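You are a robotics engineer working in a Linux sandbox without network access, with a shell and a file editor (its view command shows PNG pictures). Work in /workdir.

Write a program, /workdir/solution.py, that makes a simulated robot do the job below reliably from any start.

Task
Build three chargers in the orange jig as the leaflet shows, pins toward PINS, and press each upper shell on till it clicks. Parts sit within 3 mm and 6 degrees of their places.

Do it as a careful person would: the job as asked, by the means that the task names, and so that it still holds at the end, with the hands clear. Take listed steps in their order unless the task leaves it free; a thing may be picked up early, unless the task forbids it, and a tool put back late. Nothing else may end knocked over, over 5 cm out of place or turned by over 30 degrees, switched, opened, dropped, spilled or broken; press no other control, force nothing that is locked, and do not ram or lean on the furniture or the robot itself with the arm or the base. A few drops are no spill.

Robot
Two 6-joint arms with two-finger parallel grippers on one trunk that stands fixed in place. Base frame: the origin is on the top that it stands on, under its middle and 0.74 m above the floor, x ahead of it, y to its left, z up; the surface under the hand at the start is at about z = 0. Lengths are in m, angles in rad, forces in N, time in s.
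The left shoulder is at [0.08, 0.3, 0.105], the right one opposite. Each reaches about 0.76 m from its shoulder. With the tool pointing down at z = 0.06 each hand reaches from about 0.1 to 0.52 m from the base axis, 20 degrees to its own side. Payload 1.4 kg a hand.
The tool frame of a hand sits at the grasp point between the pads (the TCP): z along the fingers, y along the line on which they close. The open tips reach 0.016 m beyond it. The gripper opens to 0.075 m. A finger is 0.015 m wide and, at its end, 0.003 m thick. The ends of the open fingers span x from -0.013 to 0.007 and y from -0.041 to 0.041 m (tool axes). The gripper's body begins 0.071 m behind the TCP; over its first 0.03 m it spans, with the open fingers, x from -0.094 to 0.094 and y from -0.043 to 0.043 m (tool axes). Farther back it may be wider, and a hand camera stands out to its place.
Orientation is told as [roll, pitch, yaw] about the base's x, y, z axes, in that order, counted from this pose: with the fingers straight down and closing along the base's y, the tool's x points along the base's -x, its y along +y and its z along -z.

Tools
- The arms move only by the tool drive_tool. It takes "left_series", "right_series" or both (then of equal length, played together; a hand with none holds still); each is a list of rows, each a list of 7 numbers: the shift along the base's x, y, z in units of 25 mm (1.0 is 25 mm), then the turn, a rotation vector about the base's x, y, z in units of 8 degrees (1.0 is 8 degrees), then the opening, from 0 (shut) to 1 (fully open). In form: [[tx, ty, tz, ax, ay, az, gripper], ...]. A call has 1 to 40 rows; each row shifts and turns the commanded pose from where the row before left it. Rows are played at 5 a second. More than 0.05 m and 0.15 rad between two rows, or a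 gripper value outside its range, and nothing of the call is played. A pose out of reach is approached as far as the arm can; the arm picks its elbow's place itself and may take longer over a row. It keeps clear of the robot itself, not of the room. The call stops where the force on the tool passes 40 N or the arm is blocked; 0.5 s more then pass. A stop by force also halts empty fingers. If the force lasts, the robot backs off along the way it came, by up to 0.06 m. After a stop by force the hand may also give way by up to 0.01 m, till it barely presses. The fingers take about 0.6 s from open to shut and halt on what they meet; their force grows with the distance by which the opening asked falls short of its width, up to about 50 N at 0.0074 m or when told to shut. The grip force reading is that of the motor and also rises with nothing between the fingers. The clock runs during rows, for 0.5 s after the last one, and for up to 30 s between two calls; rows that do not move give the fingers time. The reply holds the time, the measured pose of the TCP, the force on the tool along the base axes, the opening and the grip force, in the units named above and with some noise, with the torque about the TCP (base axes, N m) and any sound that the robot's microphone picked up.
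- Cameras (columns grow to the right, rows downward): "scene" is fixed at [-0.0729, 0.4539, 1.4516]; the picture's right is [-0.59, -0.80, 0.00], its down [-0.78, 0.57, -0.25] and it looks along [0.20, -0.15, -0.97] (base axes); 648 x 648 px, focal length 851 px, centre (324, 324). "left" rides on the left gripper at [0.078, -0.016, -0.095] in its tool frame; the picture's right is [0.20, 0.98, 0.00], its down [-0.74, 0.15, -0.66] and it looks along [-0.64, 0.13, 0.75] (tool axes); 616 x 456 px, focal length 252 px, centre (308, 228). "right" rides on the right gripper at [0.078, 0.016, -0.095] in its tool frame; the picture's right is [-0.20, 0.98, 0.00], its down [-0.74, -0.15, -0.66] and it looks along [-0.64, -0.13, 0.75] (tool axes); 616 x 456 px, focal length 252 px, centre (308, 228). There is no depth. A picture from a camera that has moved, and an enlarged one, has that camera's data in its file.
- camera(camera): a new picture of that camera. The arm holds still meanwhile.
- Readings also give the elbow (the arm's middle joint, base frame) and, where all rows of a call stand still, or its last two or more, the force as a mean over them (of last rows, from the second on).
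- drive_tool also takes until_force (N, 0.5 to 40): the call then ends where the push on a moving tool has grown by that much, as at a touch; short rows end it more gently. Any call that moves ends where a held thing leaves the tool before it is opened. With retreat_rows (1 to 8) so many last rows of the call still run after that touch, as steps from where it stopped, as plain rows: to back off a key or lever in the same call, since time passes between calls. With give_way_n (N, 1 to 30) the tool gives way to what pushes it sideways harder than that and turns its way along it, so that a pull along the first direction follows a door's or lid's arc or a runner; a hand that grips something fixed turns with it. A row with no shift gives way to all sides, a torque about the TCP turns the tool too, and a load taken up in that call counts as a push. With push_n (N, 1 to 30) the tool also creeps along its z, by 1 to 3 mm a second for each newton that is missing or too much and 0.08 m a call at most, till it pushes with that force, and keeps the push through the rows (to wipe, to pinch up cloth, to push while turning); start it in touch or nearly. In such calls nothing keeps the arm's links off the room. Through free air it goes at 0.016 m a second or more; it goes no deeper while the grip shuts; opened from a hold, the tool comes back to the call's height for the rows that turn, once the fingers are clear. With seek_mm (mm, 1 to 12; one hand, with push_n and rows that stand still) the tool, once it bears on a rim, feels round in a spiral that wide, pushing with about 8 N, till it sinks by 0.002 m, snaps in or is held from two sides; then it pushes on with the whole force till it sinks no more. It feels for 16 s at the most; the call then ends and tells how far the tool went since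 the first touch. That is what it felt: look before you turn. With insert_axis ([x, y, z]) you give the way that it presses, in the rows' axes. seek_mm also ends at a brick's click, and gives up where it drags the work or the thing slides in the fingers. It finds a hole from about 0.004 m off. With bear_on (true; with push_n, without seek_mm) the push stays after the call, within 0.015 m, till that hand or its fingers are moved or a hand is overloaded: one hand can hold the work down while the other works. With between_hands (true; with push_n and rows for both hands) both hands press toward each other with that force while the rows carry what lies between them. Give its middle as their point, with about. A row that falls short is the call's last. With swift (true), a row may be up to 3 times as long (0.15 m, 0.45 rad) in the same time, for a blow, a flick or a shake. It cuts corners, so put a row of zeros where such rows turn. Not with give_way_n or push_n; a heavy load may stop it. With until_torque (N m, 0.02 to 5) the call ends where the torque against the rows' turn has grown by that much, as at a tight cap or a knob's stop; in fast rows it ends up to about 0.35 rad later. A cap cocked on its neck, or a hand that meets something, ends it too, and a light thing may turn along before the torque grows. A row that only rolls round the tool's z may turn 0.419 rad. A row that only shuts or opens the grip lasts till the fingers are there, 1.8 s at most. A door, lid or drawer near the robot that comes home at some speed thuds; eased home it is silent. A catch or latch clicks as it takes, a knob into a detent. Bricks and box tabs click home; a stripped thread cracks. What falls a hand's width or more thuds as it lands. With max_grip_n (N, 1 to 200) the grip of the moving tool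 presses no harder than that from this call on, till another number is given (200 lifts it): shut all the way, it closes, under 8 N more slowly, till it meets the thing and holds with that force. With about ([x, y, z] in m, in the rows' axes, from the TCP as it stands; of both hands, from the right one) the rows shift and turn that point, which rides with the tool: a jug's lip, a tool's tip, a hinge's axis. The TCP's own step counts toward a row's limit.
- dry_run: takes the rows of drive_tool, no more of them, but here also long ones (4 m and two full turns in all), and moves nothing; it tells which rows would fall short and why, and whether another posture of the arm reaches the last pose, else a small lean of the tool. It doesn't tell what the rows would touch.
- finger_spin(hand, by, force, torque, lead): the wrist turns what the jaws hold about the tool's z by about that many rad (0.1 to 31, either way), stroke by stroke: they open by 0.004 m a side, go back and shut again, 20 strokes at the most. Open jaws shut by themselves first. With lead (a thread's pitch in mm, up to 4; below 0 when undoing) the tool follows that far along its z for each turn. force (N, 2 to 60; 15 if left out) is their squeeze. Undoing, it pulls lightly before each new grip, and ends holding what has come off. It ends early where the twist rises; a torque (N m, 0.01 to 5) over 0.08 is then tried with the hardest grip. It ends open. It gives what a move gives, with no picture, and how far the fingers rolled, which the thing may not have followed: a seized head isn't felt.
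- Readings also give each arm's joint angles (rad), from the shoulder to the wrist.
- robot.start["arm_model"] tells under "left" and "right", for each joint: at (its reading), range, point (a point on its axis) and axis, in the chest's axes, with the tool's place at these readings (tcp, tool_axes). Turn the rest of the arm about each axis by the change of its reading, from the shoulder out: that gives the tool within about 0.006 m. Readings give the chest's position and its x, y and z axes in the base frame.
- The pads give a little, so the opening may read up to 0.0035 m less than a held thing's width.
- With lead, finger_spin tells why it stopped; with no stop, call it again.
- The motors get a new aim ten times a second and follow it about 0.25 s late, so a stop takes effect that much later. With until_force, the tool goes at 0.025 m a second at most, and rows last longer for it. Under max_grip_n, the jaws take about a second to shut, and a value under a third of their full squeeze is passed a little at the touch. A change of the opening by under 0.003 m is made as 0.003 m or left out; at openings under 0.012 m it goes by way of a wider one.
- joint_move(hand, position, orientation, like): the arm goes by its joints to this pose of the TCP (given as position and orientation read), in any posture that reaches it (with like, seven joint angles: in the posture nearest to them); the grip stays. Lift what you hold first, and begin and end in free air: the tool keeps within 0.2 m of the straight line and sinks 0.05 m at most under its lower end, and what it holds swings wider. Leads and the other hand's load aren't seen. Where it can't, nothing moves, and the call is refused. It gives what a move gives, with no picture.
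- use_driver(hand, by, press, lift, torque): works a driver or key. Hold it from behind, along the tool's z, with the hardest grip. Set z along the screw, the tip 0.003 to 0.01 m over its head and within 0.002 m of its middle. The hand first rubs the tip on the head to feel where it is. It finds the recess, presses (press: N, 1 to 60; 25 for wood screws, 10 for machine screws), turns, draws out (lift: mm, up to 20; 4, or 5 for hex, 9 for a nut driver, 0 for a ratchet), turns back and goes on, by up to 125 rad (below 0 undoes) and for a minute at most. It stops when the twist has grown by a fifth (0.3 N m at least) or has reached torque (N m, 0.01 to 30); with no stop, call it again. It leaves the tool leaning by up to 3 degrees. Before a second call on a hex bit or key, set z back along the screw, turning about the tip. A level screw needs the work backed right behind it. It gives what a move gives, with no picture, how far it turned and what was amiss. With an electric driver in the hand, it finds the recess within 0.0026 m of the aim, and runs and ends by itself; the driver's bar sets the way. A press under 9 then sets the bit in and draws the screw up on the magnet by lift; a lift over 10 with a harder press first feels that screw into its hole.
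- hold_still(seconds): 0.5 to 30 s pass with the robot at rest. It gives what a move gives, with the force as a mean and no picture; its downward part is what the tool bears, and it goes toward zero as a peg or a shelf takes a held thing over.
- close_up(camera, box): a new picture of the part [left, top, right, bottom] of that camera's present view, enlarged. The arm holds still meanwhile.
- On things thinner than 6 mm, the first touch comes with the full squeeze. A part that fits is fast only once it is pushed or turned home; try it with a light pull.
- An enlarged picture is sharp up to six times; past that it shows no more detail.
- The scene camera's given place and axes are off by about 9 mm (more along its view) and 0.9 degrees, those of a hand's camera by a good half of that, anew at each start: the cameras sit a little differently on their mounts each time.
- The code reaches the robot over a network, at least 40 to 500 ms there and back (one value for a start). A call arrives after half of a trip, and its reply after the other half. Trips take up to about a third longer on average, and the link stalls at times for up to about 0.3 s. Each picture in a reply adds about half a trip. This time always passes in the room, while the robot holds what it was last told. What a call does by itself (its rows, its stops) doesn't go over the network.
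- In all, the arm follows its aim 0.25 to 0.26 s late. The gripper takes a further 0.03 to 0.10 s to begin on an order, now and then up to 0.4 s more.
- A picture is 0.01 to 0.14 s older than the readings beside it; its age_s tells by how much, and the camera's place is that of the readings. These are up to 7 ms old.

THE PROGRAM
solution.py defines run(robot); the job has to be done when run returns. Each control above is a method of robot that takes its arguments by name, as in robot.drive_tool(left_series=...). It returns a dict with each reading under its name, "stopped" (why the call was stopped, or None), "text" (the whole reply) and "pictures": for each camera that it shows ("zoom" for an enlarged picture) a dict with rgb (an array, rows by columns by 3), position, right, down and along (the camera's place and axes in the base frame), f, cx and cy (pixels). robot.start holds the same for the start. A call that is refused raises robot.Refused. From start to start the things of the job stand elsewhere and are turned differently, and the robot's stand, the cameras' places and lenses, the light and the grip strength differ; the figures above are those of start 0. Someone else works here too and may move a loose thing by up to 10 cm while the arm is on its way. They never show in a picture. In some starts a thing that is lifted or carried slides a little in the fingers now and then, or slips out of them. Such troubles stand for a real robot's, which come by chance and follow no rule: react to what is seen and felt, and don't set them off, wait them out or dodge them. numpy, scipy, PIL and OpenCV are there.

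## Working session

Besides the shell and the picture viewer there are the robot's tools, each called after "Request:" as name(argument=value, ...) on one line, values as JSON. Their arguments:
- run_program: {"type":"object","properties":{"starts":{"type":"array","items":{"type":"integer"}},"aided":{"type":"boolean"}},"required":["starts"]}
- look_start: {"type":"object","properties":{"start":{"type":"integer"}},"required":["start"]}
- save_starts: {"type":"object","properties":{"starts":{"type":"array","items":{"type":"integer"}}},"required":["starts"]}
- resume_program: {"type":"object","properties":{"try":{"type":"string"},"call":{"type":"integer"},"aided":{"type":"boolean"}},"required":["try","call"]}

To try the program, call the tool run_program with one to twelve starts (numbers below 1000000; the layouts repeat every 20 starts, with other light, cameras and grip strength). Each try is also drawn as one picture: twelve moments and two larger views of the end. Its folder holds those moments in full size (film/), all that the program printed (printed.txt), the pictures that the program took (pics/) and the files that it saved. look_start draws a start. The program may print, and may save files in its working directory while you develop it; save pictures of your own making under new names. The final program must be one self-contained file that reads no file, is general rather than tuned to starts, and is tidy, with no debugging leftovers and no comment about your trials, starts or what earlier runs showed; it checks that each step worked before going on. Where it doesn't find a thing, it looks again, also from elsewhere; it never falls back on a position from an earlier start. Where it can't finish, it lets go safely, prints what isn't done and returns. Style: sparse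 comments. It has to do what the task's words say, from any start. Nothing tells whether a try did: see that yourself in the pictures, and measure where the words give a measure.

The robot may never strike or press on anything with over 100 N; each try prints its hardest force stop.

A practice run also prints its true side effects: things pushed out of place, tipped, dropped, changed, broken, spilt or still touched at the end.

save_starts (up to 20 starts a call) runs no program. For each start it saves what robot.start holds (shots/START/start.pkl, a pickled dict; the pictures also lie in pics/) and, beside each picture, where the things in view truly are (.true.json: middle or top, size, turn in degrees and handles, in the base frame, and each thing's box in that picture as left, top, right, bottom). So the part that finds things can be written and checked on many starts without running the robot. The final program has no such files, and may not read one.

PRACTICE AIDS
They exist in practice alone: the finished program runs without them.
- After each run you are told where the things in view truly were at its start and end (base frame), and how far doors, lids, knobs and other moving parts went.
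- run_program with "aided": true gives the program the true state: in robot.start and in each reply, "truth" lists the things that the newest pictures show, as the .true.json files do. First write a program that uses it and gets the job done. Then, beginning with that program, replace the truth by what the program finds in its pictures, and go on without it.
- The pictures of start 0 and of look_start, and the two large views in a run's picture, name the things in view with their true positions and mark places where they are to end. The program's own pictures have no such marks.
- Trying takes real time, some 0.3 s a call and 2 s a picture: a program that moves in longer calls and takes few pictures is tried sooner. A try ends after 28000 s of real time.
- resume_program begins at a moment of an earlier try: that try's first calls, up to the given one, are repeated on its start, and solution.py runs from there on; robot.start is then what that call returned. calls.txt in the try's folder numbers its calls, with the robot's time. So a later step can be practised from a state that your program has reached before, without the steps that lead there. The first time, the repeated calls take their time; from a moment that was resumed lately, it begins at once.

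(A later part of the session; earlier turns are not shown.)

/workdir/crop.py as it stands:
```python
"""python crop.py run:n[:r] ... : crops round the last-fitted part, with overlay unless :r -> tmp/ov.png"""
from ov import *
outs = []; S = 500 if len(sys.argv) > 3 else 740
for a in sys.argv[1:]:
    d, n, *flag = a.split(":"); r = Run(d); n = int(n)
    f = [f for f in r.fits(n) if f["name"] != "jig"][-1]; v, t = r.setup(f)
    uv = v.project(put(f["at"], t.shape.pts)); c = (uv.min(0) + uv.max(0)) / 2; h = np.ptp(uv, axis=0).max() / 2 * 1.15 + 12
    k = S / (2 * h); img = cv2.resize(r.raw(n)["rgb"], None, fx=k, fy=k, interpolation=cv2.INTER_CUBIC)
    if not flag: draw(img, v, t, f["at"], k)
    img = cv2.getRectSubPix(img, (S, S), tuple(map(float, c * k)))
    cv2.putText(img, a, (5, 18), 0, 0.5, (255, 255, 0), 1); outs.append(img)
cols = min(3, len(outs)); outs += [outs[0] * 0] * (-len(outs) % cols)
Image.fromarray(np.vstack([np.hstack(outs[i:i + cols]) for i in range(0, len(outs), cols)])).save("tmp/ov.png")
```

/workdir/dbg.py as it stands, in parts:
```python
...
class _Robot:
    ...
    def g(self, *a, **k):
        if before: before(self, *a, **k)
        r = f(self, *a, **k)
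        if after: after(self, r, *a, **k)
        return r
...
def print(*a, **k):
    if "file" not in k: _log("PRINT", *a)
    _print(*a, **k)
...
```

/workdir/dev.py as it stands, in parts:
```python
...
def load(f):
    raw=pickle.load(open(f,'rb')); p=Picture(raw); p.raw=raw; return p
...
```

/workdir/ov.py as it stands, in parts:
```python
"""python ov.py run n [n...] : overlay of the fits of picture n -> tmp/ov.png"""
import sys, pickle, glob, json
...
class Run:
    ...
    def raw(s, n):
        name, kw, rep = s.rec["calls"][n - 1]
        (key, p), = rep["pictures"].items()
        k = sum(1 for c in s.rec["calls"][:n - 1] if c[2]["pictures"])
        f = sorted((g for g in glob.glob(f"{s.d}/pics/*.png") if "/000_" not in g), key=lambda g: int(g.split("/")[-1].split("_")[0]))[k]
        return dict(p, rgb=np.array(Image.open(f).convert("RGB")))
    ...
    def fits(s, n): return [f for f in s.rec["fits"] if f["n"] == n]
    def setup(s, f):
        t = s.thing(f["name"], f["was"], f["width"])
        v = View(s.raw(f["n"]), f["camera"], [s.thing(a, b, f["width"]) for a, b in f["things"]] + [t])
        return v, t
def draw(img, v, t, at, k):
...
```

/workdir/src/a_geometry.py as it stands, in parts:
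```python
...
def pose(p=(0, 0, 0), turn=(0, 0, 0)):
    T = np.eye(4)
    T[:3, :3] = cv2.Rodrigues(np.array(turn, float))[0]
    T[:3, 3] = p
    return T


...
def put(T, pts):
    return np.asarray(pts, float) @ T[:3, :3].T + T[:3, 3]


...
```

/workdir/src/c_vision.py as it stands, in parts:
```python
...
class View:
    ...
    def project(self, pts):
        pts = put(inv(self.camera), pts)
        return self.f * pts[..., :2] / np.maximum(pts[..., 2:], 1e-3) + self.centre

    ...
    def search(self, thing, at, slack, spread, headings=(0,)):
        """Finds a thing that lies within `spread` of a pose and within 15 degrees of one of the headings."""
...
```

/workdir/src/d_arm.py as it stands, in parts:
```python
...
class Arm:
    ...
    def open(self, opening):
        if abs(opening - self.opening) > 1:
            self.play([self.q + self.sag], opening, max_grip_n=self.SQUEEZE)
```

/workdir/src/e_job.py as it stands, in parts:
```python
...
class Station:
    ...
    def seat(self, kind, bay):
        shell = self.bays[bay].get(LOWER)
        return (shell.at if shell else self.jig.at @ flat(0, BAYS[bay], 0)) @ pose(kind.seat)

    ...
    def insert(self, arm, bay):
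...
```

Request:
run_program(starts=[27,28,29,45,46,32])

```text
start 27: the program ran to its end; ended at 2025 s after 1780 calls; force stops 0; side effects: none; picture: runs/014_start27/film.png
truly, at the start (base frame, m): lower shell middle [0.26, 0.256, 0.009], turned -72.0 degrees; charger board middle [0.372, 0.292, 0.013], turned -72.0 degrees; pin block middle [0.39, -0.158, 0.014], turned -100.0 degrees; port block middle [0.439, 0.314, 0.014], turned -72.0 degrees; heat shield middle [0.455, -0.169, 0.013], turned -100.0 degrees; lower shell middle [0.237, 0.328, 0.009], turned -72.0 degrees; charger board middle [0.349, 0.365, 0.013], turned -72.0 degrees; pin block middle [0.377, -0.233, 0.014], turned -100.0 degrees; port block middle [0.416, 0.386, 0.014], turned -72.0 degrees; heat shield middle [0.442, -0.244, 0.013], turned -100.0 degrees; lower shell middle [0.213, 0.4, 0.009], turned -72.0 degrees; charger board middle [0.325, 0.437, 0.013], turned -72.0 degrees; pin block middle [0.365, -0.308, 0.014], turned -100.0 degrees; port block middle [0.392, 0.459, 0.014], turned -72.0 degrees; heat shield middle [0.429, -0.319, 0.013], turned -100.0 degrees; upper shell middle [0.287, -0.141, 0.013], turned -100.0 degrees
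truly, at the end (base frame, m): lower shell middle [0.305, -0.028, 0.017], turned -90.0 degrees; charger board middle [0.329, 0.395, 0.013], turned -81.0 degrees; pin block middle [0.39, -0.158, 0.014], turned -100.0 degrees; port block middle [0.41, 0.407, 0.014], turned -75.0 degrees; heat shield middle [0.455, -0.169, 0.013], turned -100.0 degrees; lower shell middle [0.305, 0.05, 0.017], turned -90.0 degrees; charger board middle [0.375, 0.331, 0.009], turned -75.0 degrees; pin block middle [0.377, -0.233, 0.014], turned -100.0 degrees; heat shield middle [0.442, -0.244, 0.013], turned -100.0 degrees; lower shell middle [0.305, 0.128, 0.017], turned -90.0 degrees; charger board middle [0.306, 0.127, 0.023], turned -90.0 degrees; pin block middle [0.365, -0.308, 0.014], turned -100.0 degrees; port block middle [0.37, 0.547, 0.014], turned -75.0 degrees; heat shield middle [0.429, -0.319, 0.013], turned -100.0 degrees; upper shell middle [0.287, -0.141, 0.013], turned -100.0 degrees; upper shell middle [0.274, -0.216, 0.013], turned -100.0 degrees
the board isn't seated; trying again
the board won't go into its seat; trying again
the fingers missed the board; trying again
the board won't go into its seat; trying again
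the board won't go into its seat; trying again
the board won't go into its seat; trying again
the board won't go into its seat; trying again
the board won't go into its seat; trying again
the fingers didn't get down beside the board; trying again
the fingers missed the board; trying again
the board won't go into its seat; trying again
the fingers missed the board; trying again
Not done: not every board is in its place
real 3009 s, cpu 89 s

start 28: the program ran to its end; ended at 1352 s after 666 calls; force stops 0; side effects: none; picture: runs/014_start28/film.png
truly, at the start (base frame, m): lower shell middle [0.222, 0.354, 0.009], turned -98.0 degrees; charger board middle [0.338, 0.338, 0.013], turned -98.0 degrees; pin block middle [0.29, -0.038, 0.014], turned -87.0 degrees; port block middle [0.408, 0.329, 0.014], turned -98.0 degrees; heat shield middle [0.355, -0.034, 0.013], turned -87.0 degrees; lower shell middle [0.232, 0.43, 0.009], turned -98.0 degrees; charger board middle [0.349, 0.414, 0.013], turned -98.0 degrees; pin block middle [0.294, -0.114, 0.014], turned -87.0 degrees; port block middle [0.419, 0.404, 0.014], turned -98.0 degrees; heat shield middle [0.36, -0.11, 0.013], turned -87.0 degrees; lower shell middle [0.242, 0.505, 0.009], turned -98.0 degrees; charger board middle [0.359, 0.489, 0.013], turned -98.0 degrees; pin block middle [0.299, -0.19, 0.014], turned -87.0 degrees; port block middle [0.429, 0.48, 0.014], turned -98.0 degrees; heat shield middle [0.364, -0.186, 0.013], turned -87.0 degrees; upper shell middle [0.186, -0.044, 0.013], turned -87.0 degrees
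truly, at the end (base frame, m): lower shell middle [0.305, 0.072, 0.017], turned -90.0 degrees; charger board middle [0.305, 0.072, 0.023], turned -90.0 degrees; pin block middle [0.362, 0.228, 0.024], turned -90.0 degrees; port block middle [0.257, 0.072, 0.024], turned -90.0 degrees; heat shield middle [0.298, 0.227, 0.026], turned -89.0 degrees; lower shell middle [0.305, 0.15, 0.017], turned -90.0 degrees; charger board middle [0.306, 0.15, 0.023], turned -90.0 degrees; pin block middle [0.361, 0.15, 0.024], turned -90.0 degrees; port block middle [0.257, 0.15, 0.024], turned -90.0 degrees; heat shield middle [0.36, -0.093, 0.013], turned -87.0 degrees; lower shell middle [0.305, 0.228, 0.017], turned -90.0 degrees; charger board middle [0.306, 0.228, 0.023], turned -90.0 degrees; pin block middle [0.361, 0.072, 0.024], turned -90.0 degrees; port block middle [0.257, 0.227, 0.024], turned -90.0 degrees; heat shield middle [0.297, 0.072, 0.026], turned -91.0 degrees; upper shell middle [0.186, -0.045, 0.013], turned -87.0 degrees
the board isn't where it was; trying again
the port block isn't where it was; trying again
the heat shield doesn't show in the fingers; trying again
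the heat shield doesn't show in the fingers; trying again
the heat shield doesn't show in the fingers; trying again
the heat shield doesn't show in the fingers; trying again
the heat shield doesn't show in the fingers; trying again
the heat shield doesn't show in the fingers; trying again
the heat shield doesn't show in the fingers; trying again
the heat shield doesn't show in the fingers; trying again
the heat shield doesn't show in the fingers; trying again
the heat shield doesn't show in the fingers; trying again
Not done: not every heat shield is in its place
real 1513 s, cpu 66 s

start 29: the program ran to its end; ended at 1005 s after 553 calls; force stops 0; side effects: none; picture: runs/014_start29/film.png
truly, at the start (base frame, m): lower shell middle [0.247, 0.296, 0.009], turned -102.0 degrees; charger board middle [0.362, 0.271, 0.013], turned -102.0 degrees; pin block middle [0.327, -0.168, 0.014], turned -73.0 degrees; port block middle [0.432, 0.257, 0.014], turned -102.0 degrees; heat shield middle [0.39, -0.149, 0.013], turned -73.0 degrees; lower shell middle [0.263, 0.37, 0.009], turned -102.0 degrees; charger board middle [0.378, 0.346, 0.013], turned -102.0 degrees; pin block middle [0.35, -0.241, 0.014], turned -73.0 degrees; port block middle [0.447, 0.331, 0.014], turned -102.0 degrees; heat shield middle [0.412, -0.221, 0.013], turned -73.0 degrees; lower shell middle [0.278, 0.444, 0.009], turned -102.0 degrees; charger board middle [0.394, 0.42, 0.013], turned -102.0 degrees; pin block middle [0.372, -0.313, 0.014], turned -73.0 degrees; port block middle [0.463, 0.406, 0.014], turned -102.0 degrees; heat shield middle [0.435, -0.294, 0.013], turned -73.0 degrees; upper shell middle [0.228, -0.199, 0.013], turned -73.0 degrees
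truly, at the end (base frame, m): lower shell middle [0.305, -0.028, 0.017], turned -90.0 degrees; charger board middle [0.306, -0.029, 0.023], turned -90.0 degrees; pin block middle [0.325, -0.155, 0.014], turned -74.0 degrees; port block middle [0.432, 0.257, 0.014], turned -102.0 degrees; heat shield middle [0.39, -0.149, 0.013], turned -73.0 degrees; lower shell middle [0.305, 0.05, 0.017], turned -90.0 degrees; charger board middle [0.304, 0.05, 0.023], turned -90.0 degrees; pin block middle [0.361, 0.05, 0.024], turned -91.0 degrees; port block middle [0.447, 0.331, 0.014], turned -102.0 degrees; heat shield middle [0.412, -0.221, 0.013], turned -73.0 degrees; lower shell middle [0.305, 0.128, 0.017], turned -90.0 degrees; charger board middle [0.306, 0.128, 0.023], turned -90.0 degrees; pin block middle [0.361, -0.028, 0.024], turned -90.0 degrees; port block middle [0.463, 0.406, 0.014], turned -102.0 degrees; heat shield middle [0.435, -0.294, 0.013], turned -73.0 degrees; upper shell middle [0.228, -0.199, 0.013], turned -73.0 degrees
the pin block doesn't show in the fingers; trying again
the pin block doesn't show in the fingers; trying again
the pin block doesn't show in the fingers; trying again
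the pin block doesn't show in the fingers; trying again
the pin block doesn't show in the fingers; trying again
the pin block doesn't show in the fingers; trying again
the pin block doesn't show in the fingers; trying again
the pin block doesn't show in the fingers; trying again
the pin block doesn't show in the fingers; trying again
the pin block doesn't show in the fingers; trying again
Not done: not every pin block is in its place
real 1197 s, cpu 51 s

start 45: the program ran to its end; ended at 3475 s after 2610 calls; force stops 0; side effects: none; picture: runs/014_start45/film.png
truly, at the start (base frame, m): lower shell middle [0.248, 0.189, 0.009], turned -96.0 degrees; charger board middle [0.365, 0.177, 0.013], turned -96.0 degrees; pin block middle [0.312, -0.296, 0.014], turned -86.0 degrees; port block middle [0.436, 0.17, 0.014], turned -96.0 degrees; heat shield middle [0.377, -0.291, 0.013], turned -86.0 degrees; lower shell middle [0.255, 0.264, 0.009], turned -96.0 degrees; charger board middle [0.373, 0.253, 0.013], turned -96.0 degrees; pin block middle [0.318, -0.372, 0.014], turned -86.0 degrees; port block middle [0.443, 0.246, 0.014], turned -96.0 degrees; heat shield middle [0.383, -0.367, 0.013], turned -86.0 degrees; lower shell middle [0.263, 0.34, 0.009], turned -96.0 degrees; charger board middle [0.38, 0.328, 0.013], turned -96.0 degrees; pin block middle [0.324, -0.448, 0.014], turned -86.0 degrees; port block middle [0.451, 0.321, 0.014], turned -96.0 degrees; heat shield middle [0.389, -0.443, 0.013], turned -86.0 degrees; upper shell middle [0.208, -0.304, 0.013], turned -86.0 degrees
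truly, at the end (base frame, m): lower shell middle [0.305, -0.128, 0.017], turned -90.0 degrees; charger board middle [0.334, 0.195, 0.013], turned -97.0 degrees; pin block middle [0.312, -0.296, 0.014], turned -86.0 degrees; port block middle [0.436, 0.17, 0.014], turned -96.0 degrees; heat shield middle [0.377, -0.291, 0.013], turned -86.0 degrees; lower shell middle [0.305, -0.05, 0.017], turned -90.0 degrees; charger board middle [0.306, -0.051, 0.023], turned -90.0 degrees; pin block middle [0.318, -0.372, 0.014], turned -86.0 degrees; port block middle [0.443, 0.246, 0.014], turned -96.0 degrees; heat shield middle [0.383, -0.367, 0.013], turned -86.0 degrees; lower shell middle [0.305, 0.028, 0.017], turned -90.0 degrees; charger board middle [0.305, 0.027, 0.023], turned -90.0 degrees; pin block middle [0.324, -0.448, 0.014], turned -86.0 degrees; port block middle [0.451, 0.321, 0.014], turned -96.0 degrees; heat shield middle [0.389, -0.443, 0.013], turned -86.0 degrees; upper shell middle [0.208, -0.304, 0.013], turned -86.0 degrees
the board isn't where it was; trying again
the board isn't seated; trying again
the board won't go into its seat; trying again
the board won't go into its seat; trying again
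the board won't go into its seat; trying again
the board won't go into its seat; trying again
the board won't go into its seat; trying again
the board won't go into its seat; trying again
the board won't go into its seat; trying again
the board won't go into its seat; trying again
the board won't go into its seat; trying again
Not done: not every board is in its place
real 4730 s, cpu 130 s

start 46: the program ran to its end; ended at 1035 s after 780 calls; force stops 0; side effects: none; picture: runs/014_start46/film.png
truly, at the start (base frame, m): lower shell middle [0.231, 0.453, 0.009], turned -95.0 degrees; charger board middle [0.349, 0.443, 0.013], turned -95.0 degrees; pin block middle [0.308, 0.055, 0.014], turned -105.0 degrees; port block middle [0.419, 0.437, 0.014], turned -95.0 degrees; heat shield middle [0.371, 0.038, 0.013], turned -105.0 degrees; lower shell middle [0.238, 0.529, 0.009], turned -95.0 degrees; charger board middle [0.355, 0.519, 0.013], turned -95.0 degrees; pin block middle [0.288, -0.018, 0.014], turned -105.0 degrees; port block middle [0.426, 0.513, 0.014], turned -95.0 degrees; heat shield middle [0.351, -0.035, 0.013], turned -105.0 degrees; lower shell middle [0.244, 0.604, 0.009], turned -95.0 degrees; charger board middle [0.362, 0.595, 0.013], turned -95.0 degrees; pin block middle [0.268, -0.091, 0.014], turned -105.0 degrees; port block middle [0.432, 0.589, 0.014], turned -95.0 degrees; heat shield middle [0.331, -0.108, 0.013], turned -105.0 degrees; upper shell middle [0.207, 0.083, 0.013], turned -105.0 degrees
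truly, at the end (base frame, m): lower shell middle [0.305, 0.172, 0.017], turned -90.0 degrees; charger board middle [0.306, 0.25, 0.023], turned -90.0 degrees; pin block middle [0.308, 0.055, 0.014], turned -105.0 degrees; port block middle [0.407, 0.578, 0.011], turned -167.0 degrees; heat shield middle [0.371, 0.038, 0.013], turned -105.0 degrees; lower shell middle [0.305, 0.25, 0.017], turned -90.0 degrees; charger board middle [0.394, 0.547, 0.019], turned -97.0 degrees; pin block middle [0.288, -0.018, 0.014], turned -105.0 degrees; port block middle [0.408, 0.614, 0.014], turned -106.0 degrees; heat shield middle [0.351, -0.035, 0.013], turned -105.0 degrees; lower shell middle [0.305, 0.328, 0.017], turned -90.0 degrees; charger board middle [0.304, 0.327, 0.023], turned -90.0 degrees; pin block middle [0.268, -0.091, 0.014], turned -105.0 degrees; port block middle [0.441, 0.62, 0.014], turned -103.0 degrees; heat shield middle [0.331, -0.108, 0.013], turned -105.0 degrees; upper shell middle [0.207, 0.083, 0.013], turned -105.0 degrees
the board isn't seated; trying again
the board won't go into its seat; trying again
the board won't go into its seat; trying again
the board isn't where it was; trying again
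Not done: not every board is in its place
real 1431 s, cpu 81 s

start 32: the program ran to its end; ended at 484 s after 224 calls; force stops 0; side effects: none; picture: runs/014_start32/film.png
truly, at the start (base frame, m): lower shell middle [0.301, 0.122, 0.009], turned -70.0 degrees; charger board middle [0.411, 0.163, 0.013], turned -70.0 degrees; pin block middle [0.324, -0.313, 0.014], turned -89.0 degrees; port block middle [0.478, 0.188, 0.014], turned -70.0 degrees; heat shield middle [0.389, -0.311, 0.013], turned -89.0 degrees; lower shell middle [0.274, 0.193, 0.009], turned -70.0 degrees; charger board middle [0.385, 0.234, 0.013], turned -70.0 degrees; pin block middle [0.326, -0.389, 0.014], turned -89.0 degrees; port block middle [0.451, 0.259, 0.014], turned -70.0 degrees; heat shield middle [0.391, -0.387, 0.013], turned -89.0 degrees; lower shell middle [0.248, 0.265, 0.009], turned -70.0 degrees; charger board middle [0.359, 0.306, 0.013], turned -70.0 degrees; pin block middle [0.327, -0.465, 0.014], turned -89.0 degrees; port block middle [0.425, 0.33, 0.014], turned -70.0 degrees; heat shield middle [0.393, -0.463, 0.013], turned -89.0 degrees; upper shell middle [0.22, -0.315, 0.013], turned -89.0 degrees
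truly, at the end (base frame, m): lower shell middle [0.305, -0.1, 0.017], turned -90.0 degrees; charger board middle [0.411, 0.163, 0.013], turned -70.0 degrees; pin block middle [0.324, -0.313, 0.014], turned -89.0 degrees; port block middle [0.478, 0.188, 0.014], turned -70.0 degrees; heat shield middle [0.389, -0.311, 0.013], turned -89.0 degrees; lower shell middle [0.305, -0.022, 0.017], turned -90.0 degrees; charger board middle [0.385, 0.234, 0.013], turned -70.0 degrees; pin block middle [0.326, -0.389, 0.014], turned -89.0 degrees; port block middle [0.451, 0.259, 0.014], turned -70.0 degrees; heat shield middle [0.391, -0.387, 0.013], turned -89.0 degrees; lower shell middle [0.319, 0.066, 0.011], turned -70.0 degrees; charger board middle [0.359, 0.306, 0.013], turned -70.0 degrees; pin block middle [0.327, -0.465, 0.014], turned -89.0 degrees; port block middle [0.425, 0.33, 0.014], turned -70.0 degrees; heat shield middle [0.393, -0.463, 0.013], turned -89.0 degrees; upper shell middle [0.22, -0.315, 0.013], turned -89.0 degrees
the left arm was stopped (stopped in row 20 (left hand): the held thing left the tool; the commanded pose is now the measured one); trying again
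the lower shell isn't where it was; trying again
Not done: not every lower shell is in its place
real 643 s, cpu 95 s
```

```bash
cd /workdir; for s in 27 45 46; do echo == $s; grep -n -m1 -B14 "isn't seated" runs/014_start$s/log.txt | grep -v "jig\|move" | cut -c1-170; done; echo; grep -n -m1 -B8 "doesn't show" runs/014_start29/log.txt | cut -c1-170;  grep -n -m2 -B6 "doesn't show" runs/014_start28/log.txt | cut -c1-170
```

```text
== 27
273- 115    288     fit #115 board 0.73/109 at [314.93 137.27  15.82] d -0.7 -0.2 1.0 -6 -1 2
274- 115    288     best #115 board 0.75/109 at [314.88 137.24  15.89] d -0.8 -0.3 1.1 -10 -1 1
275- 115    288     fit #115 lower shell 0.90/215 at [315.22 137.87  12.05] d 0.1 0.1 -0.0 0 1 -2
276- 115    288   bay 0 board off -0.3 -0.6 1.8 -4 1 4 grip -0.1 0.2 1.3 7 8 4
277- 115    288   SEATED True -0.3 -0.6 1.8 -4 1 4
278- 115    288 RELEASE left
279- 116    291    l open 24.8 -> 24.3 0.0
282- 118    295     fit #118 lower shell 0.90/212 at [315.2  137.87  12.06] d -0.0 -0.0 0.0 -0 -0 -1
283- 118    295   bay 0 board off -0.2 -0.6 1.8 -4 1 4
284- 118    295     fit #118 board 0.86/133 at [314.71 137.01  16.4 ] d -0.2 -0.3 0.6 -12 -1 -4
285- 118    295   SEATED False -0.4 -0.9 2.3 -16 -1 0
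286: 118    295 PRINT the board isn't seated; trying again
== 45
509- 242    557     fit #242 board 0.91/97 at [308.31 -65.23  15.83] d -0.2 -0.1 0.2 -1 3 -1
510- 242    557     fit #242 lower shell 0.89/213 at [308.5  -64.46  12.02] d 0.1 0.0 -0.0 -0 -0 0
511- 242    557   bay 1 board off 0.0 -0.7 1.6 -4 -5 1 grip -0.7 0.1 0.7 3 35 1
512- 242    557   SEATED True 0.0 -0.7 1.6 -4 -5 1
513- 242    557 RELEASE left
514- 243    558    l open 24.8 -> 24.5 0.0
517- 245    562     fit #245 lower shell 0.89/211 at [308.56 -64.46  12.05] d 0.1 -0.0 0.0 0 0 -1
518- 245    562   bay 1 board off -0.1 -0.6 1.5 -4 -5 2
519- 245    562     fit #245 board 0.91/130 at [307.89 -65.54  16.81] d -0.6 -0.4 1.2 -16 7 -0
520- 245    562   SEATED False -0.7 -1.1 2.8 -20 2 2
521: 245    562 PRINT the board isn't seated; trying again
== 46
273- 118    271     fit #118 board 1.00/85 at [300.34 321.29  15.72] d 0.6 0.0 -0.8 -7 -2 -1
274- 118    271     fit #118 lower shell 0.92/219 at [300.52 321.85  12.04] d 0.2 -0.2 0.0 -0 -0 -4
275- 118    271   bay 0 board off -0.2 -0.6 1.7 -8 -4 4 grip 0.3 0.4 -0.6 27 -28 -5
276- 118    271   SEATED True -0.2 -0.6 1.7 -8 -4 4
277- 118    271 RELEASE left
278- 119    272    l open 24.8 -> 24.4 0.1
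281- 121    277     fit #121 lower shell 0.91/227 at [300.56 321.84  12.05] d 0.0 -0.0 0.0 0 0 -1
282- 121    277   bay 0 board off -0.2 -0.6 1.7 -9 -4 5
283- 121    277     fit #121 board 0.92/130 at [300.22 321.25  16.22] d -0.1 -0.0 0.5 -4 0 -1
284- 121    277   SEATED False -0.3 -0.6 2.2 -12 -3 5
285: 121    277 PRINT the board isn't seated; trying again

801- 357    731    r move0 010010 at [ 338.7 -166.    30.7] miss 0.2 -0.8 -0.7 -1 4 -2 | dq [-3.  4. -1.  1. -1. -1.] sag [-0. -1.  1. -2.  0.  4.] F [3.0, 1.8, -1.7] w 4
802- 358    732    r move0 000010 at [ 338.6 -166.2   30.4] miss 0.4 -0.5 0.3 -1 -3 -0 | dq [-1. -2.  1. -1.  2. -1.] sag [-0. -1.  1. -2.  1.  4.] F [0.3, 0.2, -0.6] w 4
803- 359    734    r open 0 -> 31.5 16.3
804- 360    735     fit #360 pin block 0.76/190 at [ 339.44 -166.14    4.3 ] d -0.4 -0.0 0.3 -3 12 3
805- 360    735 SET_DOWN right 
806- 361    742    r move28 111111 at [167.8  19.4  40.7] miss 0.3 0.5 -0.2 -1 1 -6 | dq [-1.  2. -2.  1. -0.  5.] sag [-0. -0.  0. -2.  1.  6.] F [1.3, 0.0, 2.1] w 31.5
807- 362    743     fit #362 pin block 0.00/0 at [169.67  19.46  14.21] d 0.0 0.0 0.0 0 0 0
808- 362    743     best #362 pin block 0.00/0 at [165.18  19.44   6.8 ] d -4.5 0.0 -7.4 0 -480 -0
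809: 362    743 PRINT the pin block doesn't show in the fingers; trying again
1084- 481    991    r open 0 -> 39.3 16.5
1085- 482    992     fit #482 heat shield 1.00/84 at [ 370.48 -129.66    3.09] d -0.3 -0.1 -0.3 1 -17 -0
1086- 482    992 SET_DOWN right 
1087- 483    998    r move25 111111 at [189.9  38.6  37.7] miss -0.3 1.5 1.3 4 -1 3 | dq [ 2.  1. -6.  1. -1. -1.] sag [-1.  2. -5.  3. -4. -1.] F [0.6, 0.2, 1.8] w 39.3
1088- 484    999     fit #484 heat shield 0.00/0 at [190.16  38.09  12.07] d 0.0 0.0 0.0 0 0 0
1089- 484    999     best #484 heat shield 0.00/0 at [185.07  38.06   4.04] d -5.1 0.0 -8.0 -0 -480 0
1090: 484    999 PRINT the heat shield doesn't show in the fingers; trying again
--
1115- 500   1038    r open 0 -> 39.3 15.9
1116- 501   1039     fit #501 heat shield 1.00/83 at [ 371.98 -122.06    3.44] d -0.4 -0.2 0.1 1 -20 4
1117- 501   1039 SET_DOWN right 
1118- 502   1046    r move27 111111 at [189.8  39.8  37.5] miss -0.6 0.8 1.1 8 -1 -4 | dq [ 1. -6.  5. -6. -2.  5.] sag [-3.  4. -6.  1. -3. -1.] F [0.6, -0.7, 2.0] w 39.
1119- 503   1047     fit #503 heat shield 0.00/0 at [190.53  38.7   12.08] d 0.0 0.0 0.0 0 0 0
1120- 503   1047     best #503 heat shield 0.00/0 at [185.83  40.58   4.03] d -5.1 0.0 -8.0 -0 -480 -0
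1121: 503   1047 PRINT the heat shield doesn't show in the fingers; trying again
```

```bash
cd /workdir && grep -h -A4 "RELEASE" runs/014*/log.txt >/dev/null; python - <<'E'
import glob,re,numpy as np
np.set_printoptions(precision=1,suppress=True,linewidth=200)
R={};A={}
for f in glob.glob('runs/014*/log.txt'):
    L=open(f).read().split('\n'); kind=None; rel=False; tries=0
    for l in L:
        m=re.search(r'bay \d (.*) off',l)
        if m: kind=m[1]
        if 'INSERT' in l: tries=0
        if 'RELEASE' in l: rel=True
        if 'PICK' in l: rel=False
        m=re.search(r'SEATED (\w+) (.*)',l)
        if m:
            if rel: R.setdefault(kind,[]).append([float(x) for x in m[2].split()]+[tries])
            else: tries+=1
for k,v in R.items():
    v=np.array(v); print(k,len(v),'mean',v.mean(0),'sd',v.std(0),'tries',v[:,6])
E
grep -n -B12 -A25 -m1 "left the tool" runs/014_start32/log.txt | cut -c1-190; python -c "
import json,glob
f=sorted(glob.glob('shots/*/pics/*scene*.true.json')+glob.glob('shots/*/*scene*.true.json'))[0]
d=json.load(open(f)); seen=set()
for t in (d if isinstance(d,list) else d.get('things',d)):
    if t['name'] not in seen: seen.add(t['name']); print(t)
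"
```

```text
lower shell 17 mean [ 0.2 -0.2  0.3 -7.1 -0.5 -0.8  1. ] sd [0.3 0.3 0.1 5.5 2.1 2.5 0. ] tries [1. 1. 1. 1. 1. 1. 1. 1. 1. 1. 1. 1. 1. 1. 1. 1. 1.]
board 11 mean [ 0.1 -0.3  1.6 -7.8 -5.3  0.8  1.9] sd [0.9 0.4 0.8 6.3 4.8 2.3 1.3] tries [1. 1. 5. 2. 4. 2. 2. 1. 1. 1. 1.]
pin block 5 mean [  0.    0.2   0.5   0.8 -12.4   0.6   1. ] sd [ 0.9  0.2  0.3  2.3 12.2  6.3  0. ] tries [1. 1. 1. 1. 1.]
port block 3 mean [-0.   0.3  0.4  6.  -4.3  0.7  1. ] sd [0.1 0.1 0.1 1.6 2.1 2.1 0. ] tries [1. 1. 1.]
heat shield 2 mean [ -0.2   0.    0.5   1.5 -15.5   0.    1.5] sd [0.3 0.3 0.1 2.5 0.5 9.  0.5] tries [2. 1.]
99-  33     96 PICK left lower shell[262.58 259.76   4.  ] 
100-  34     98    l open 62.3 -> 62.6 0.0
101-  35    101    l move11 111111 at [261.6 259.7  50.6] miss 1.0 0.1 1.3 -2 -10 7 | dq [-3. -9.  0. -2. -1.  4.] sag [-1.  3. -5. -0.  1. -2.] F [-1.8, 0.6, 0.5] w 62.6
102-  36    103     best #36 lower shell 0.97/260 at [259.77 258.84   2.31] d -3.0 0.0 -1.7 -1 8 -11
103-  36    103     fit #36 lower shell 0.87/266 at [259.78 258.91   2.18] d -2.9 0.1 -1.8 12 -19 3134
104-  36    103       unlike #36 lower shell 0.14 yaw 0.32
105-  36    103       unlike #36 lower shell 0.18 yaw -2.82
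106-  36    103       unlike #36 lower shell 0.14 yaw 0.32
107-  37    105    l move7 111111 at [261.5 260.   21.9] miss -0.3 -0.2 0.1 -1 -2 -4 | dq [ 1. -3.  2. -1. -1. -3.] sag [-1.  2. -4. -1.  1. -3.] F [-0.1, 0.5, 0.4] w 62.6
108-  38    107    l open 0 -> 45.6 17.0
109-  39    109     fit #39 lower shell 0.84/324 at [261.25 260.36   3.37] d 0.2 0.0 -0.5 2 4 -1
110-  39    109 INSERT left 0
111:  40    115   TEXT ['stopped in row 20 (left hand): the held thing left the tool; the commanded pose is now the measured one'] stopped in row 20 (left hand): the held thing left the tool
112-  40    115 PRINT the left arm was stopped (stopped in row 20 (left hand): the held thing left the tool; the commanded pose is now the measured one); trying again
113-  40    115 RECOVER lower shell[261.25 260.36   3.37] 
114-  41    116    l open 56.3 -> 56.3 0.0
115-  41    116 STOCK lower shell 
116-  42    120    l move10 111111 at [291.   76.5 134.3] miss -1.5 0.2 0.7 -2 1 -2 | dq [ 2. -5.  4.  0. -2. -0.] sag [-0.  0. -3. -1.  0. -3.] F [3.2, -2.5, 1.7] w 56.3
117-  43    123     best #43 port block 1.00/35 at [467.85 245.51   7.95] d -3.3 -2.0 3.9 15 -5 382
118-  43    123     best #43 port block 1.00/35 at [467.93 245.54   7.88] d 2.8 -0.0 3.9 15 -5 382
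119-  43    123     best #43 port block 1.00/12 at [494.64 174.95   4.83] d -6.2 -1.5 0.8 -1 -3 -2834
120-  43    125     best #43 upper shell 0.66/76 at [330.42  59.61   9.06] d -11.9 1.7 5.1 3 -0 -2820
121-  44    128     best #44 port block 0.99/73 at [471.12 247.19   5.34] d 3.6 0.3 -2.6 -2 12 -61
122-  44    128     fit #44 port block 0.99/74 at [471.13 247.15   5.31] d 3.6 0.3 -2.7 21 6 3079
123-  44    128       unlike #44 port block 0.15 yaw 0.32
124-  44    128       unlike #44 port block 0.24 yaw -2.82
125-  44    128       unlike #44 port block 0.15 yaw 0.32
126-  44    128 SPOT [('low', 287, 187, 4), ('low', 311, 115, 4), ('boa', 399, 225, 4), ('boa', 424, 152, 4), ('boa', 376, 298, 4), ('por', 488, 176, 4), ('por', 471, 247, 4)]
127-  45    130    l move3 111111 at [232.  135.5 134.8] miss -2.0 -0.0 0.2 5 0 -2 | dq [ 8. -3.  2.  3.  3.  6.] sag [ 2. -1. -2.  0.  1. -1.] F [4.8, -4.4, 2.9] w 56.3
128-  46    132     best #46 lower shell 0.75/98 at [329.68  64.1    7.25] d -5.6 4.6 3.2 25 -1 331
129-  46    132     best #46 lower shell 0.76/98 at [330.01  63.35   6.27] d 2.2 7.0 2.3 20 8 323
130-  46    133     best #46 port block 1.00/34 at [442.65 316.84   7.14] d -3.0 -1.9 3.1 10 13 -2776
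131-  46    134     best #46 port block 1.00/34 at [442.77 316.89   7.06] d 3.2 0.3 3.1 10 12 -2776
132-  46    134     best #46 port block 1.00/34 at [442.98 316.96   6.91] d -15.1 -7.4 2.9 12 -6 383
133-  46    134     best #46 heat shield 0.80/26 at [306.91  59.62   3.12] d -6.9 -0.2 -0.9 6 9 -1262
134-  46    135     best #46 upper shell 0.80/46 at [329.46  62.78  -1.67] d -2.5 0.9 -5.7 5 68 -2805
135-  46    135     best #46 upper shell 0.79/46 at [330.    62.51  -2.2 ] d 5.4 3.8 -6.2 7 66 -2804
136-  47    138     best #47 port block 0.99/77 at [445.24 318.02   5.5 ] d -2.8 -0.2 -1.7 -15 2 3112
{'name': 'lower shell', 'centre': [0.164, 0.524, 0.009], 'size': [0.046, 0.111, 0.01], 'yaw': -107.0, 'tilt': 0, 'foot_top_z': [0.004, 0.014], 'box': [187, 416, 233, 487]}
{'name': 'charger board', 'centre': [0.277, 0.491, 0.013], 'size': [0.04, 0.076, 0.018], 'yaw': -107.0, 'tilt': 0, 'foot_top_z': [0.004, 0.022], 'box': [172, 363, 207, 411]}
{'name': 'pin block', 'centre': [0.378, 0.016, 0.014], 'size': [0.032, 0.031, 0.02], 'yaw': -88.0, 'tilt': 0, 'foot_top_z': [0.004, 0.024], 'box': [364, 180, 386, 203]}
{'name': 'port block', 'centre': [0.345, 0.471, 0.014], 'size': [0.018, 0.014, 0.02], 'yaw': -107.0, 'tilt': 0, 'foot_top_z': [0.004, 0.024], 'box': [169, 342, 183, 353]}
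{'name': 'heat shield', 'centre': [0.444, 0.018, 0.013], 'size': [0.04, 0.024, 0.017], 'yaw': -88.0, 'tilt': 0, 'foot_top_z': [0.004, 0.021], 'box': [339, 151, 364, 176]}
{'name': 'upper shell', 'centre': [0.274, 0.012, 0.013], 'size': [0.046, 0.111, 0.017], 'yaw': -88.0, 'tilt': 0, 'foot_top_z': [0.004, 0.021], 'box': [381, 201, 440, 265]}
```

View /workdir/runs/014_start32/film.png

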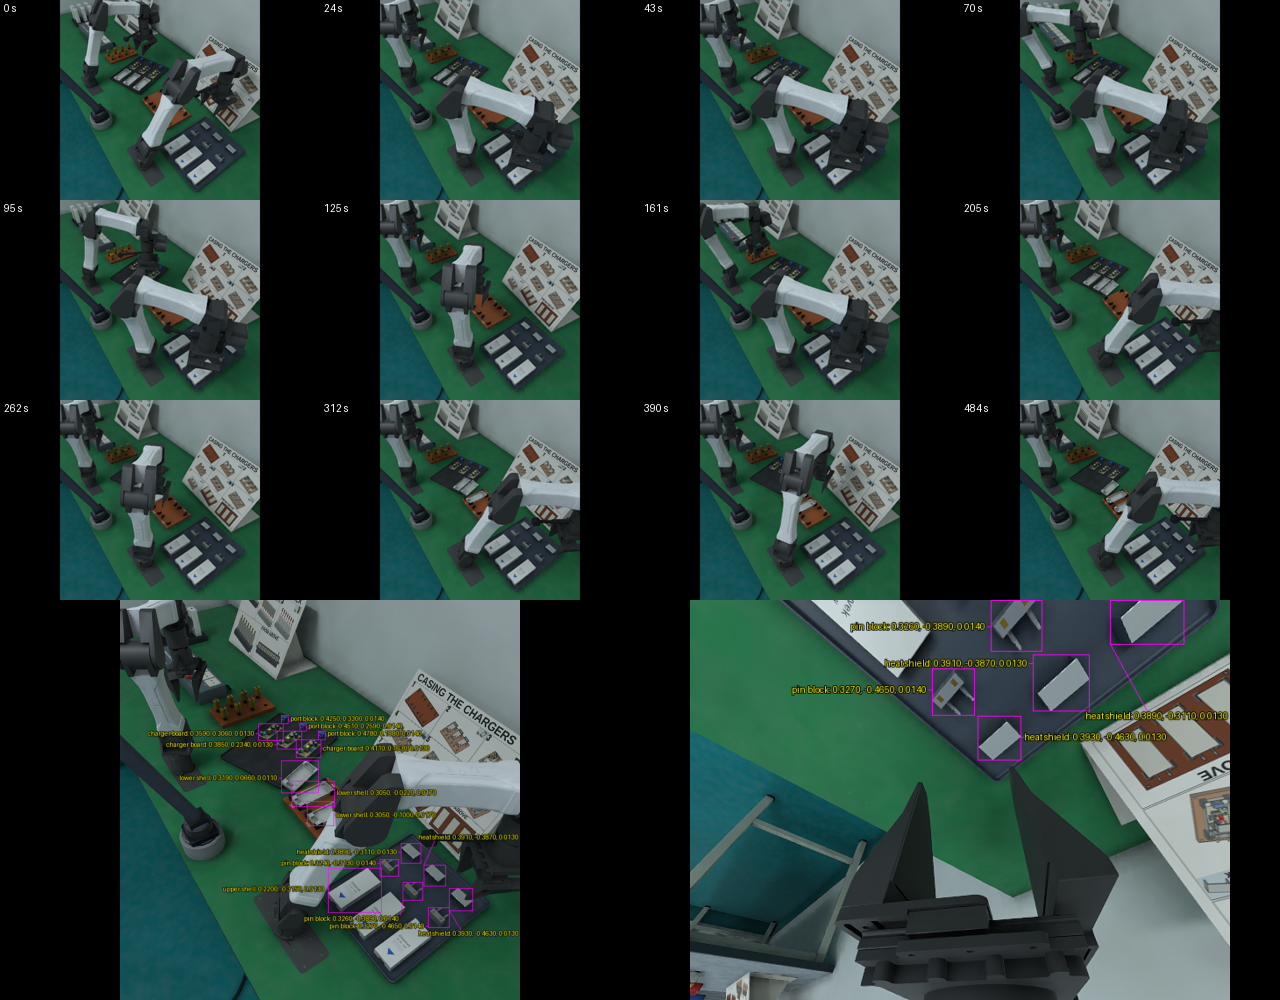

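```bash
cd /workdir && cat > tmp/seat.py <<'E'
"""overlay at nominal seat: python tmp/seat.py run:n ..."""
import sys; sys.path.insert(0,'.')
from ov import *
outs=[]; S=740
for a in sys.argv[1:]:
    d,n=a.split(":")[:2]; r=Run(d); n=int(n)
    f=[f for f in r.fits(n) if f["name"]!="jig"][-1]; v,t=r.setup(f)
    sh=[g for g in r.fits(n) if g["name"]=="lower shell"][0]["at"]
    at=sh@pose(t.kind.seat) if a.count(":")==1 else f["at"]
    uv=v.project(put(at,t.shape.pts)); c=(uv.min(0)+uv.max(0))/2; h=np.ptp(uv,axis=0).max()/2*1.1+12
    k=S/(2*h); img=cv2.resize(r.raw(n)["rgb"],None,fx=k,fy=k,interpolation=cv2.INTER_CUBIC)
    draw(img,v,t,at,k)
    outs.append(cv2.getRectSubPix(img,(S,S),tuple(map(float,c*k))))
Image.fromarray(np.hstack(outs)).save("tmp/ov.png")
E
python tmp/seat.py 014_start45:245 014_start45:245:f; grep -h "best #.* board" runs/014_start{27,28,29,45,46}/log.txt | awk '$6+0>0.85' | head -24 | cut -c13-100
```

```text
    best #23 board 0.93/29 at [330.72 442.13   8.14] d -0.2 1.4 4.1 2 -2 270
    best #23 board 0.89/31 at [352.46 370.71   5.38] d 6.4 1.9 1.4 -1 -4 275
    best #27 board 0.99/86 at [331.64 443.72   4.83] d 1.3 1.3 -3.3 8 6 6
    best #28 board 0.97/93 at [353.09 371.23   3.22] d 0.7 0.3 -2.2 3 4 3
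    best #95 board 0.98/48 at [384.23 304.6    5.6 ] d 2.6 -0.1 1.6 14 -0 283
    best #96 board 1.00/148 at [384.76 304.39   3.8 ] d 0.4 -0.4 -1.8 -5 -6 1
    best #100 board 0.97/156 at [342.28 449.54   4.76] d 11.8 2.7 0.8 13 -4 3
    best #102 board 0.98/188 at [341.24 450.22   4.2 ] d -0.3 1.0 0.2 14 -3 2
    best #166 board 0.86/7 at [ 597.91 -189.21    3.5 ] d 10.0 -6.9 -0.5 -1 11 -2887
    best #170 board 0.98/151 at [364.5  375.85   4.09] d 12.2 1.3 0.1 13 -8 1
    best #172 board 0.99/188 at [363.94 375.64   3.99] d -0.5 -0.1 -0.0 15 -6 -1
    best #382 board 0.93/57 at [406.86 343.82   7.09] d -2.1 -0.3 -0.5 -14 242 -51
    best #387 board 0.99/34 at [357.94 403.88   4.72] d 0.6 8.5 0.7 1 -7 220
    best #387 board 0.99/33 at [358.01 403.95   4.6 ] d 5.7 10.3 0.6 -0 -8 220
    best #388 board 0.93/101 at [356.88 402.49   6.38] d -1.3 -1.1 1.7 6 14 2
    best #391 board 0.99/167 at [357.27 395.91   5.32] d -1.1 -6.5 1.3 5 10 6
    best #393 board 0.99/170 at [356.68 396.07   4.47] d 0.1 0.4 0.5 8 9 -2
    best #399 board 0.94/32 at [353.74 399.8    4.66] d 2.4 1.6 0.7 -1 2 224
    best #400 board 1.00/105 at [354.16 399.98   3.93] d 0.5 0.1 -0.7 3 9 1
    best #403 board 0.98/174 at [356.9  399.06   4.97] d 2.5 -1.5 1.0 5 8 -8
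    best #405 board 0.99/175 at [355.71 400.4    4.44] d -0.4 1.7 0.4 7 10 6
    best #627 board 0.99/173 at [349.99 397.39   6.13] d -0.2 -1.6 2.1 7 -7 -31
    best #629 board 0.99/176 at [349.99 397.16   4.63] d 0.9 -0.2 0.6 9 -5 -2
    best #851 board 0.98/162 at [354.57 400.05   5.28] d 0.3 -1.6 1.3 6 -8 -13
```

View /workdir/tmp/ov.png

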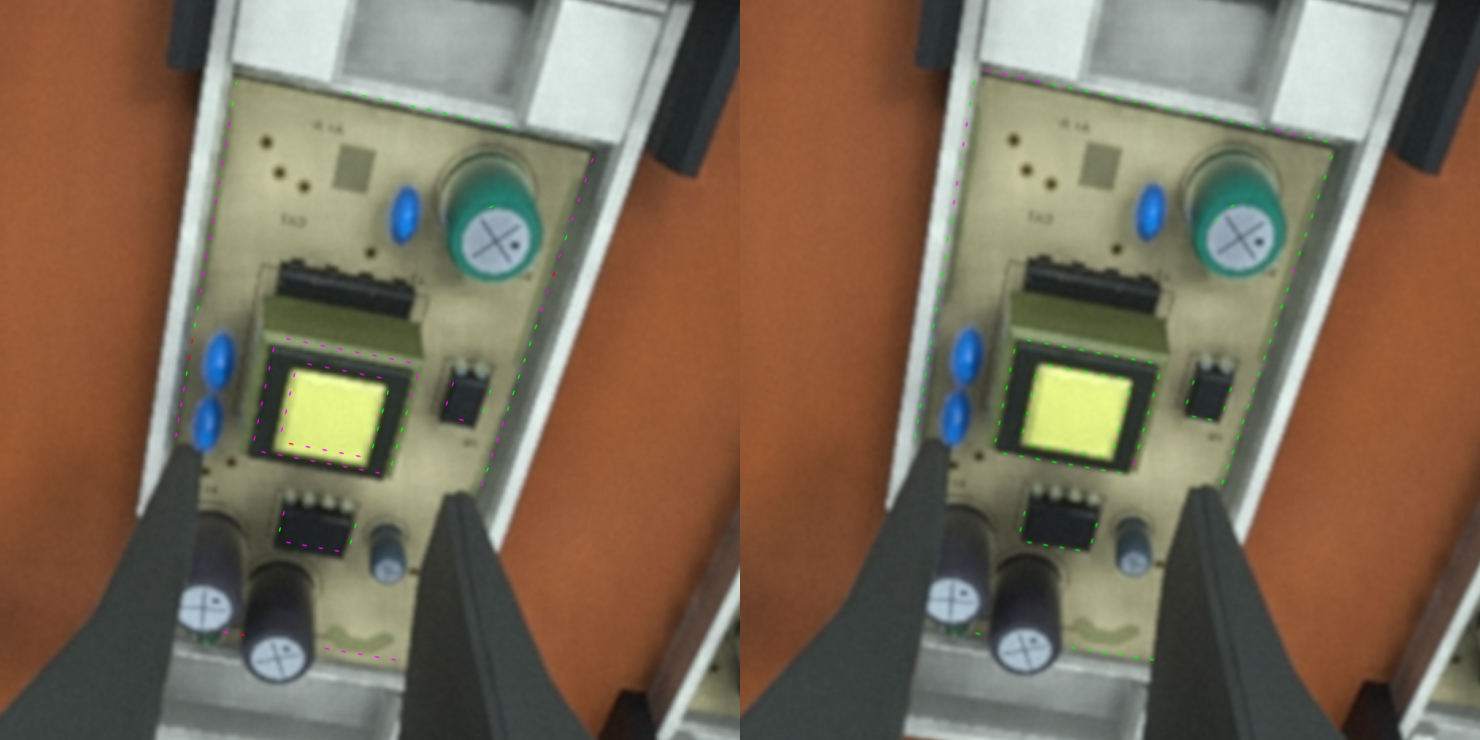

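```bash
cd /workdir && python - <<'E'
import glob,re,numpy as np
np.set_printoptions(precision=1,suppress=True,linewidth=200)
R={};Z={};G={}
for f in sorted(glob.glob('runs/014*/log.txt')):
    L=open(f).read().split('\n'); kind=None; rel=False; first=False; n={}
    for l in L:
        m=re.search(r'PICK \w+ (.*)\[',l)
        if m: kind=m[1]; first=True; rel=False; n[kind]=n.get(kind,0)+1; z0=float(l.split()[-1].strip(']') or l.split()[-2]); closed=False
        m=re.search(r'best #\d+ (.*) ([\d.]+)/\d+ at \[(.*)\] d (.*)',l)
        if m and first and m[1]==kind:
            first=False
            if float(m[2])>0.8 and n[kind]<=3: Z.setdefault(kind,[]).append(float(m[4].split()[2]))
        if 'RELEASE' in l: rel=True
        m=re.search(r'SEATED (\w+) (.*)',l)
        if m and not rel and n[kind]<=4: R.setdefault(kind,[]).append([float(x) for x in m[2].split()])
for k in Z: print(k,'first sight dz',np.array(Z[k]), np.mean(Z[k]).round(1))
for k,v in R.items(): v=np.array(v); print(k,'in hand z',v[:20,2])
E
grep -n "SEATED" runs/014_start28/log.txt | sed -n 7,32p | cut -c1-80 | paste - - 
```

```text
lower shell first sight dz [-0.3  0.1  0.9  2.3  1.6 -0.8  0.  -0.3 -1.7 -0.8  6.5 -1.8  0.2  0.1  5.9  2.1  2.4] 1.0
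board first sight dz [ 0.8  0.1  1.3  0.1  1.7 -0.9 -0.9 -0.8 -1.6 -0.6  1.5  0.4  1.4] 0.2
pin block first sight dz [ 2.9 -1.9  6.  -1.3 -0.6 -0.2] 0.8
port block first sight dz [-0.7 -0.5 -0.3] -0.5
heat shield first sight dz [-3.  -0.4 -2.6] -2.0
lower shell in hand z [ 0.2  0.3  0.4  0.1  0.2  0.3 -0.1  0.1  0.5 -0.1 -0.   0.2  0.4  0.3  0.2  0.1  0.2]
board in hand z [ 1.8 20.4 19.2 19.9 19.8 19.2 19.  19.3 18.1 18.3 18.4 18.3 18.2  1.4  1.3  1.7  5.2  3.   5.4  0.2]
pin block in hand z [ 0.4 -0.3 -0.5  0.4  0. ]
port block in hand z [0.5 0.3 0.6]
heat shield in hand z [ 8.1  0.4 -0.2]
297: 122    316   SEATED True 0.1 -0.0 1.4 -3 -5 2	305: 125    321   SEATED True -0.1 -0.1 1.8 -8 -3 1
348: 144    367   SEATED True 0.1 0.1 1.3 -1 -5 1	356: 147    372   SEATED True -0.2 -0.0 1.8 -7 -3 0
425: 176    439   SEATED True -0.1 0.1 1.7 -7 -6 1	433: 179    445   SEATED True -0.2 -0.0 1.9 -8 -2 1
600: 243    582   SEATED True 1.0 -0.0 0.4 -5 -5 1	608: 246    588   SEATED True 1.8 0.0 0.2 -3 -35 0
664: 275    642   SEATED True 0.3 0.4 -0.3 4 -9 10	672: 278    646   SEATED True -0.4 0.6 0.4 4 -8 10
716: 299    692   SEATED True 0.9 0.3 -0.5 -1 -4 0	724: 302    697   SEATED True -0.3 0.1 0.4 0 -10 4
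795: 337    748   SEATED True -0.3 0.1 0.5 -6 3 2	803: 340    752   SEATED True 0.1 0.5 0.5 6 -4 1
846: 362    789   SEATED True -0.4 -0.2 0.3 0 -12 1	854: 365    793   SEATED True -0.1 0.2 0.4 4 -7 3
917: 400    847   SEATED True -0.5 -0.3 0.6 -3 -14 -0	925: 403    852   SEATED True -0.1 0.2 0.3 8 -2 -2
977: 428    899   SEATED False 0.4 1.3 8.1 15 -15 5	1009: 447    926   SEATED True -0.3 0.3 0.4 4 4 -0
1017: 450    930   SEATED True -0.5 0.3 0.6 4 -16 -9	1056: 468    969   SEATED True 0.8 0.0 -0.2 -2 1 7
1064: 471    973   SEATED True 0.1 -0.3 0.4 -1 -15 9	
```

```bash
cd /workdir && grep -n "heat shield" runs/014_start28/log.txt | grep "fit #\|best #" | sed -n 14,26p | cut -c1-120; python crop.py 014_start28:450 014_start28:471 014_start28:468 014_start28:403 014_start28:400 014_start28:246
```

```text
437: 181    452     best #181 heat shield 0.72/16 at [600.11 223.65   4.11] d 16.3 -7.1 0.1 -5 6 -1991
438: 181    452     best #181 heat shield 0.72/18 at [614.62 171.27   5.79] d -12.0 2.7 1.8 6 3 -1988
443: 183    455     best #183 heat shield 0.70/23 at [610.37 221.53  -2.27] d -2.2 10.3 -6.3 2 8 -16
444: 183    455     fit #183 heat shield 0.75/24 at [617.89 219.84  -6.97] d -3.8 17.9 -11.0 30 -10 3138
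450: 185    459     best #185 heat shield 0.66/18 at [570.68 160.8    0.59] d 21.3 -9.2 -3.4 -13 6 -2022
451: 186    461     best #186 heat shield 0.71/28 at [567.68 160.04   2.2 ] d 2.0 -2.4 1.6 49 -12 3123
452: 186    461     fit #186 heat shield 0.72/29 at [567.95 160.29   2.29] d 1.7 -2.3 1.7 14 53 -18
459: 188    466     best #188 heat shield 1.00/8 at [571.43 183.67   3.79] d -3.0 -7.7 -0.2 -0 1 986
464: 190    469     best #190 heat shield 1.00/13 at [570.98 183.41   3.61] d -0.5 0.2 -0.2 1 7 -15
465: 190    469     fit #190 heat shield 1.00/13 at [570.93 183.32   3.61] d -0.6 0.2 -0.2 20 -2 3125
480: 195    482     best #195 heat shield 1.00/23 at [ 377.54 -194.84    2.9 ] d -3.3 10.2 -1.1 -1 8 -3043
481: 195    482     best #195 heat shield 1.00/33 at [ 370.36 -119.83    3.81] d -3.6 9.6 -0.2 8 1 92
482: 195    482     best #195 heat shield 1.00/35 at [363.47 -45.36   4.26] d -3.6 8.0 0.3 11 -1 96
```

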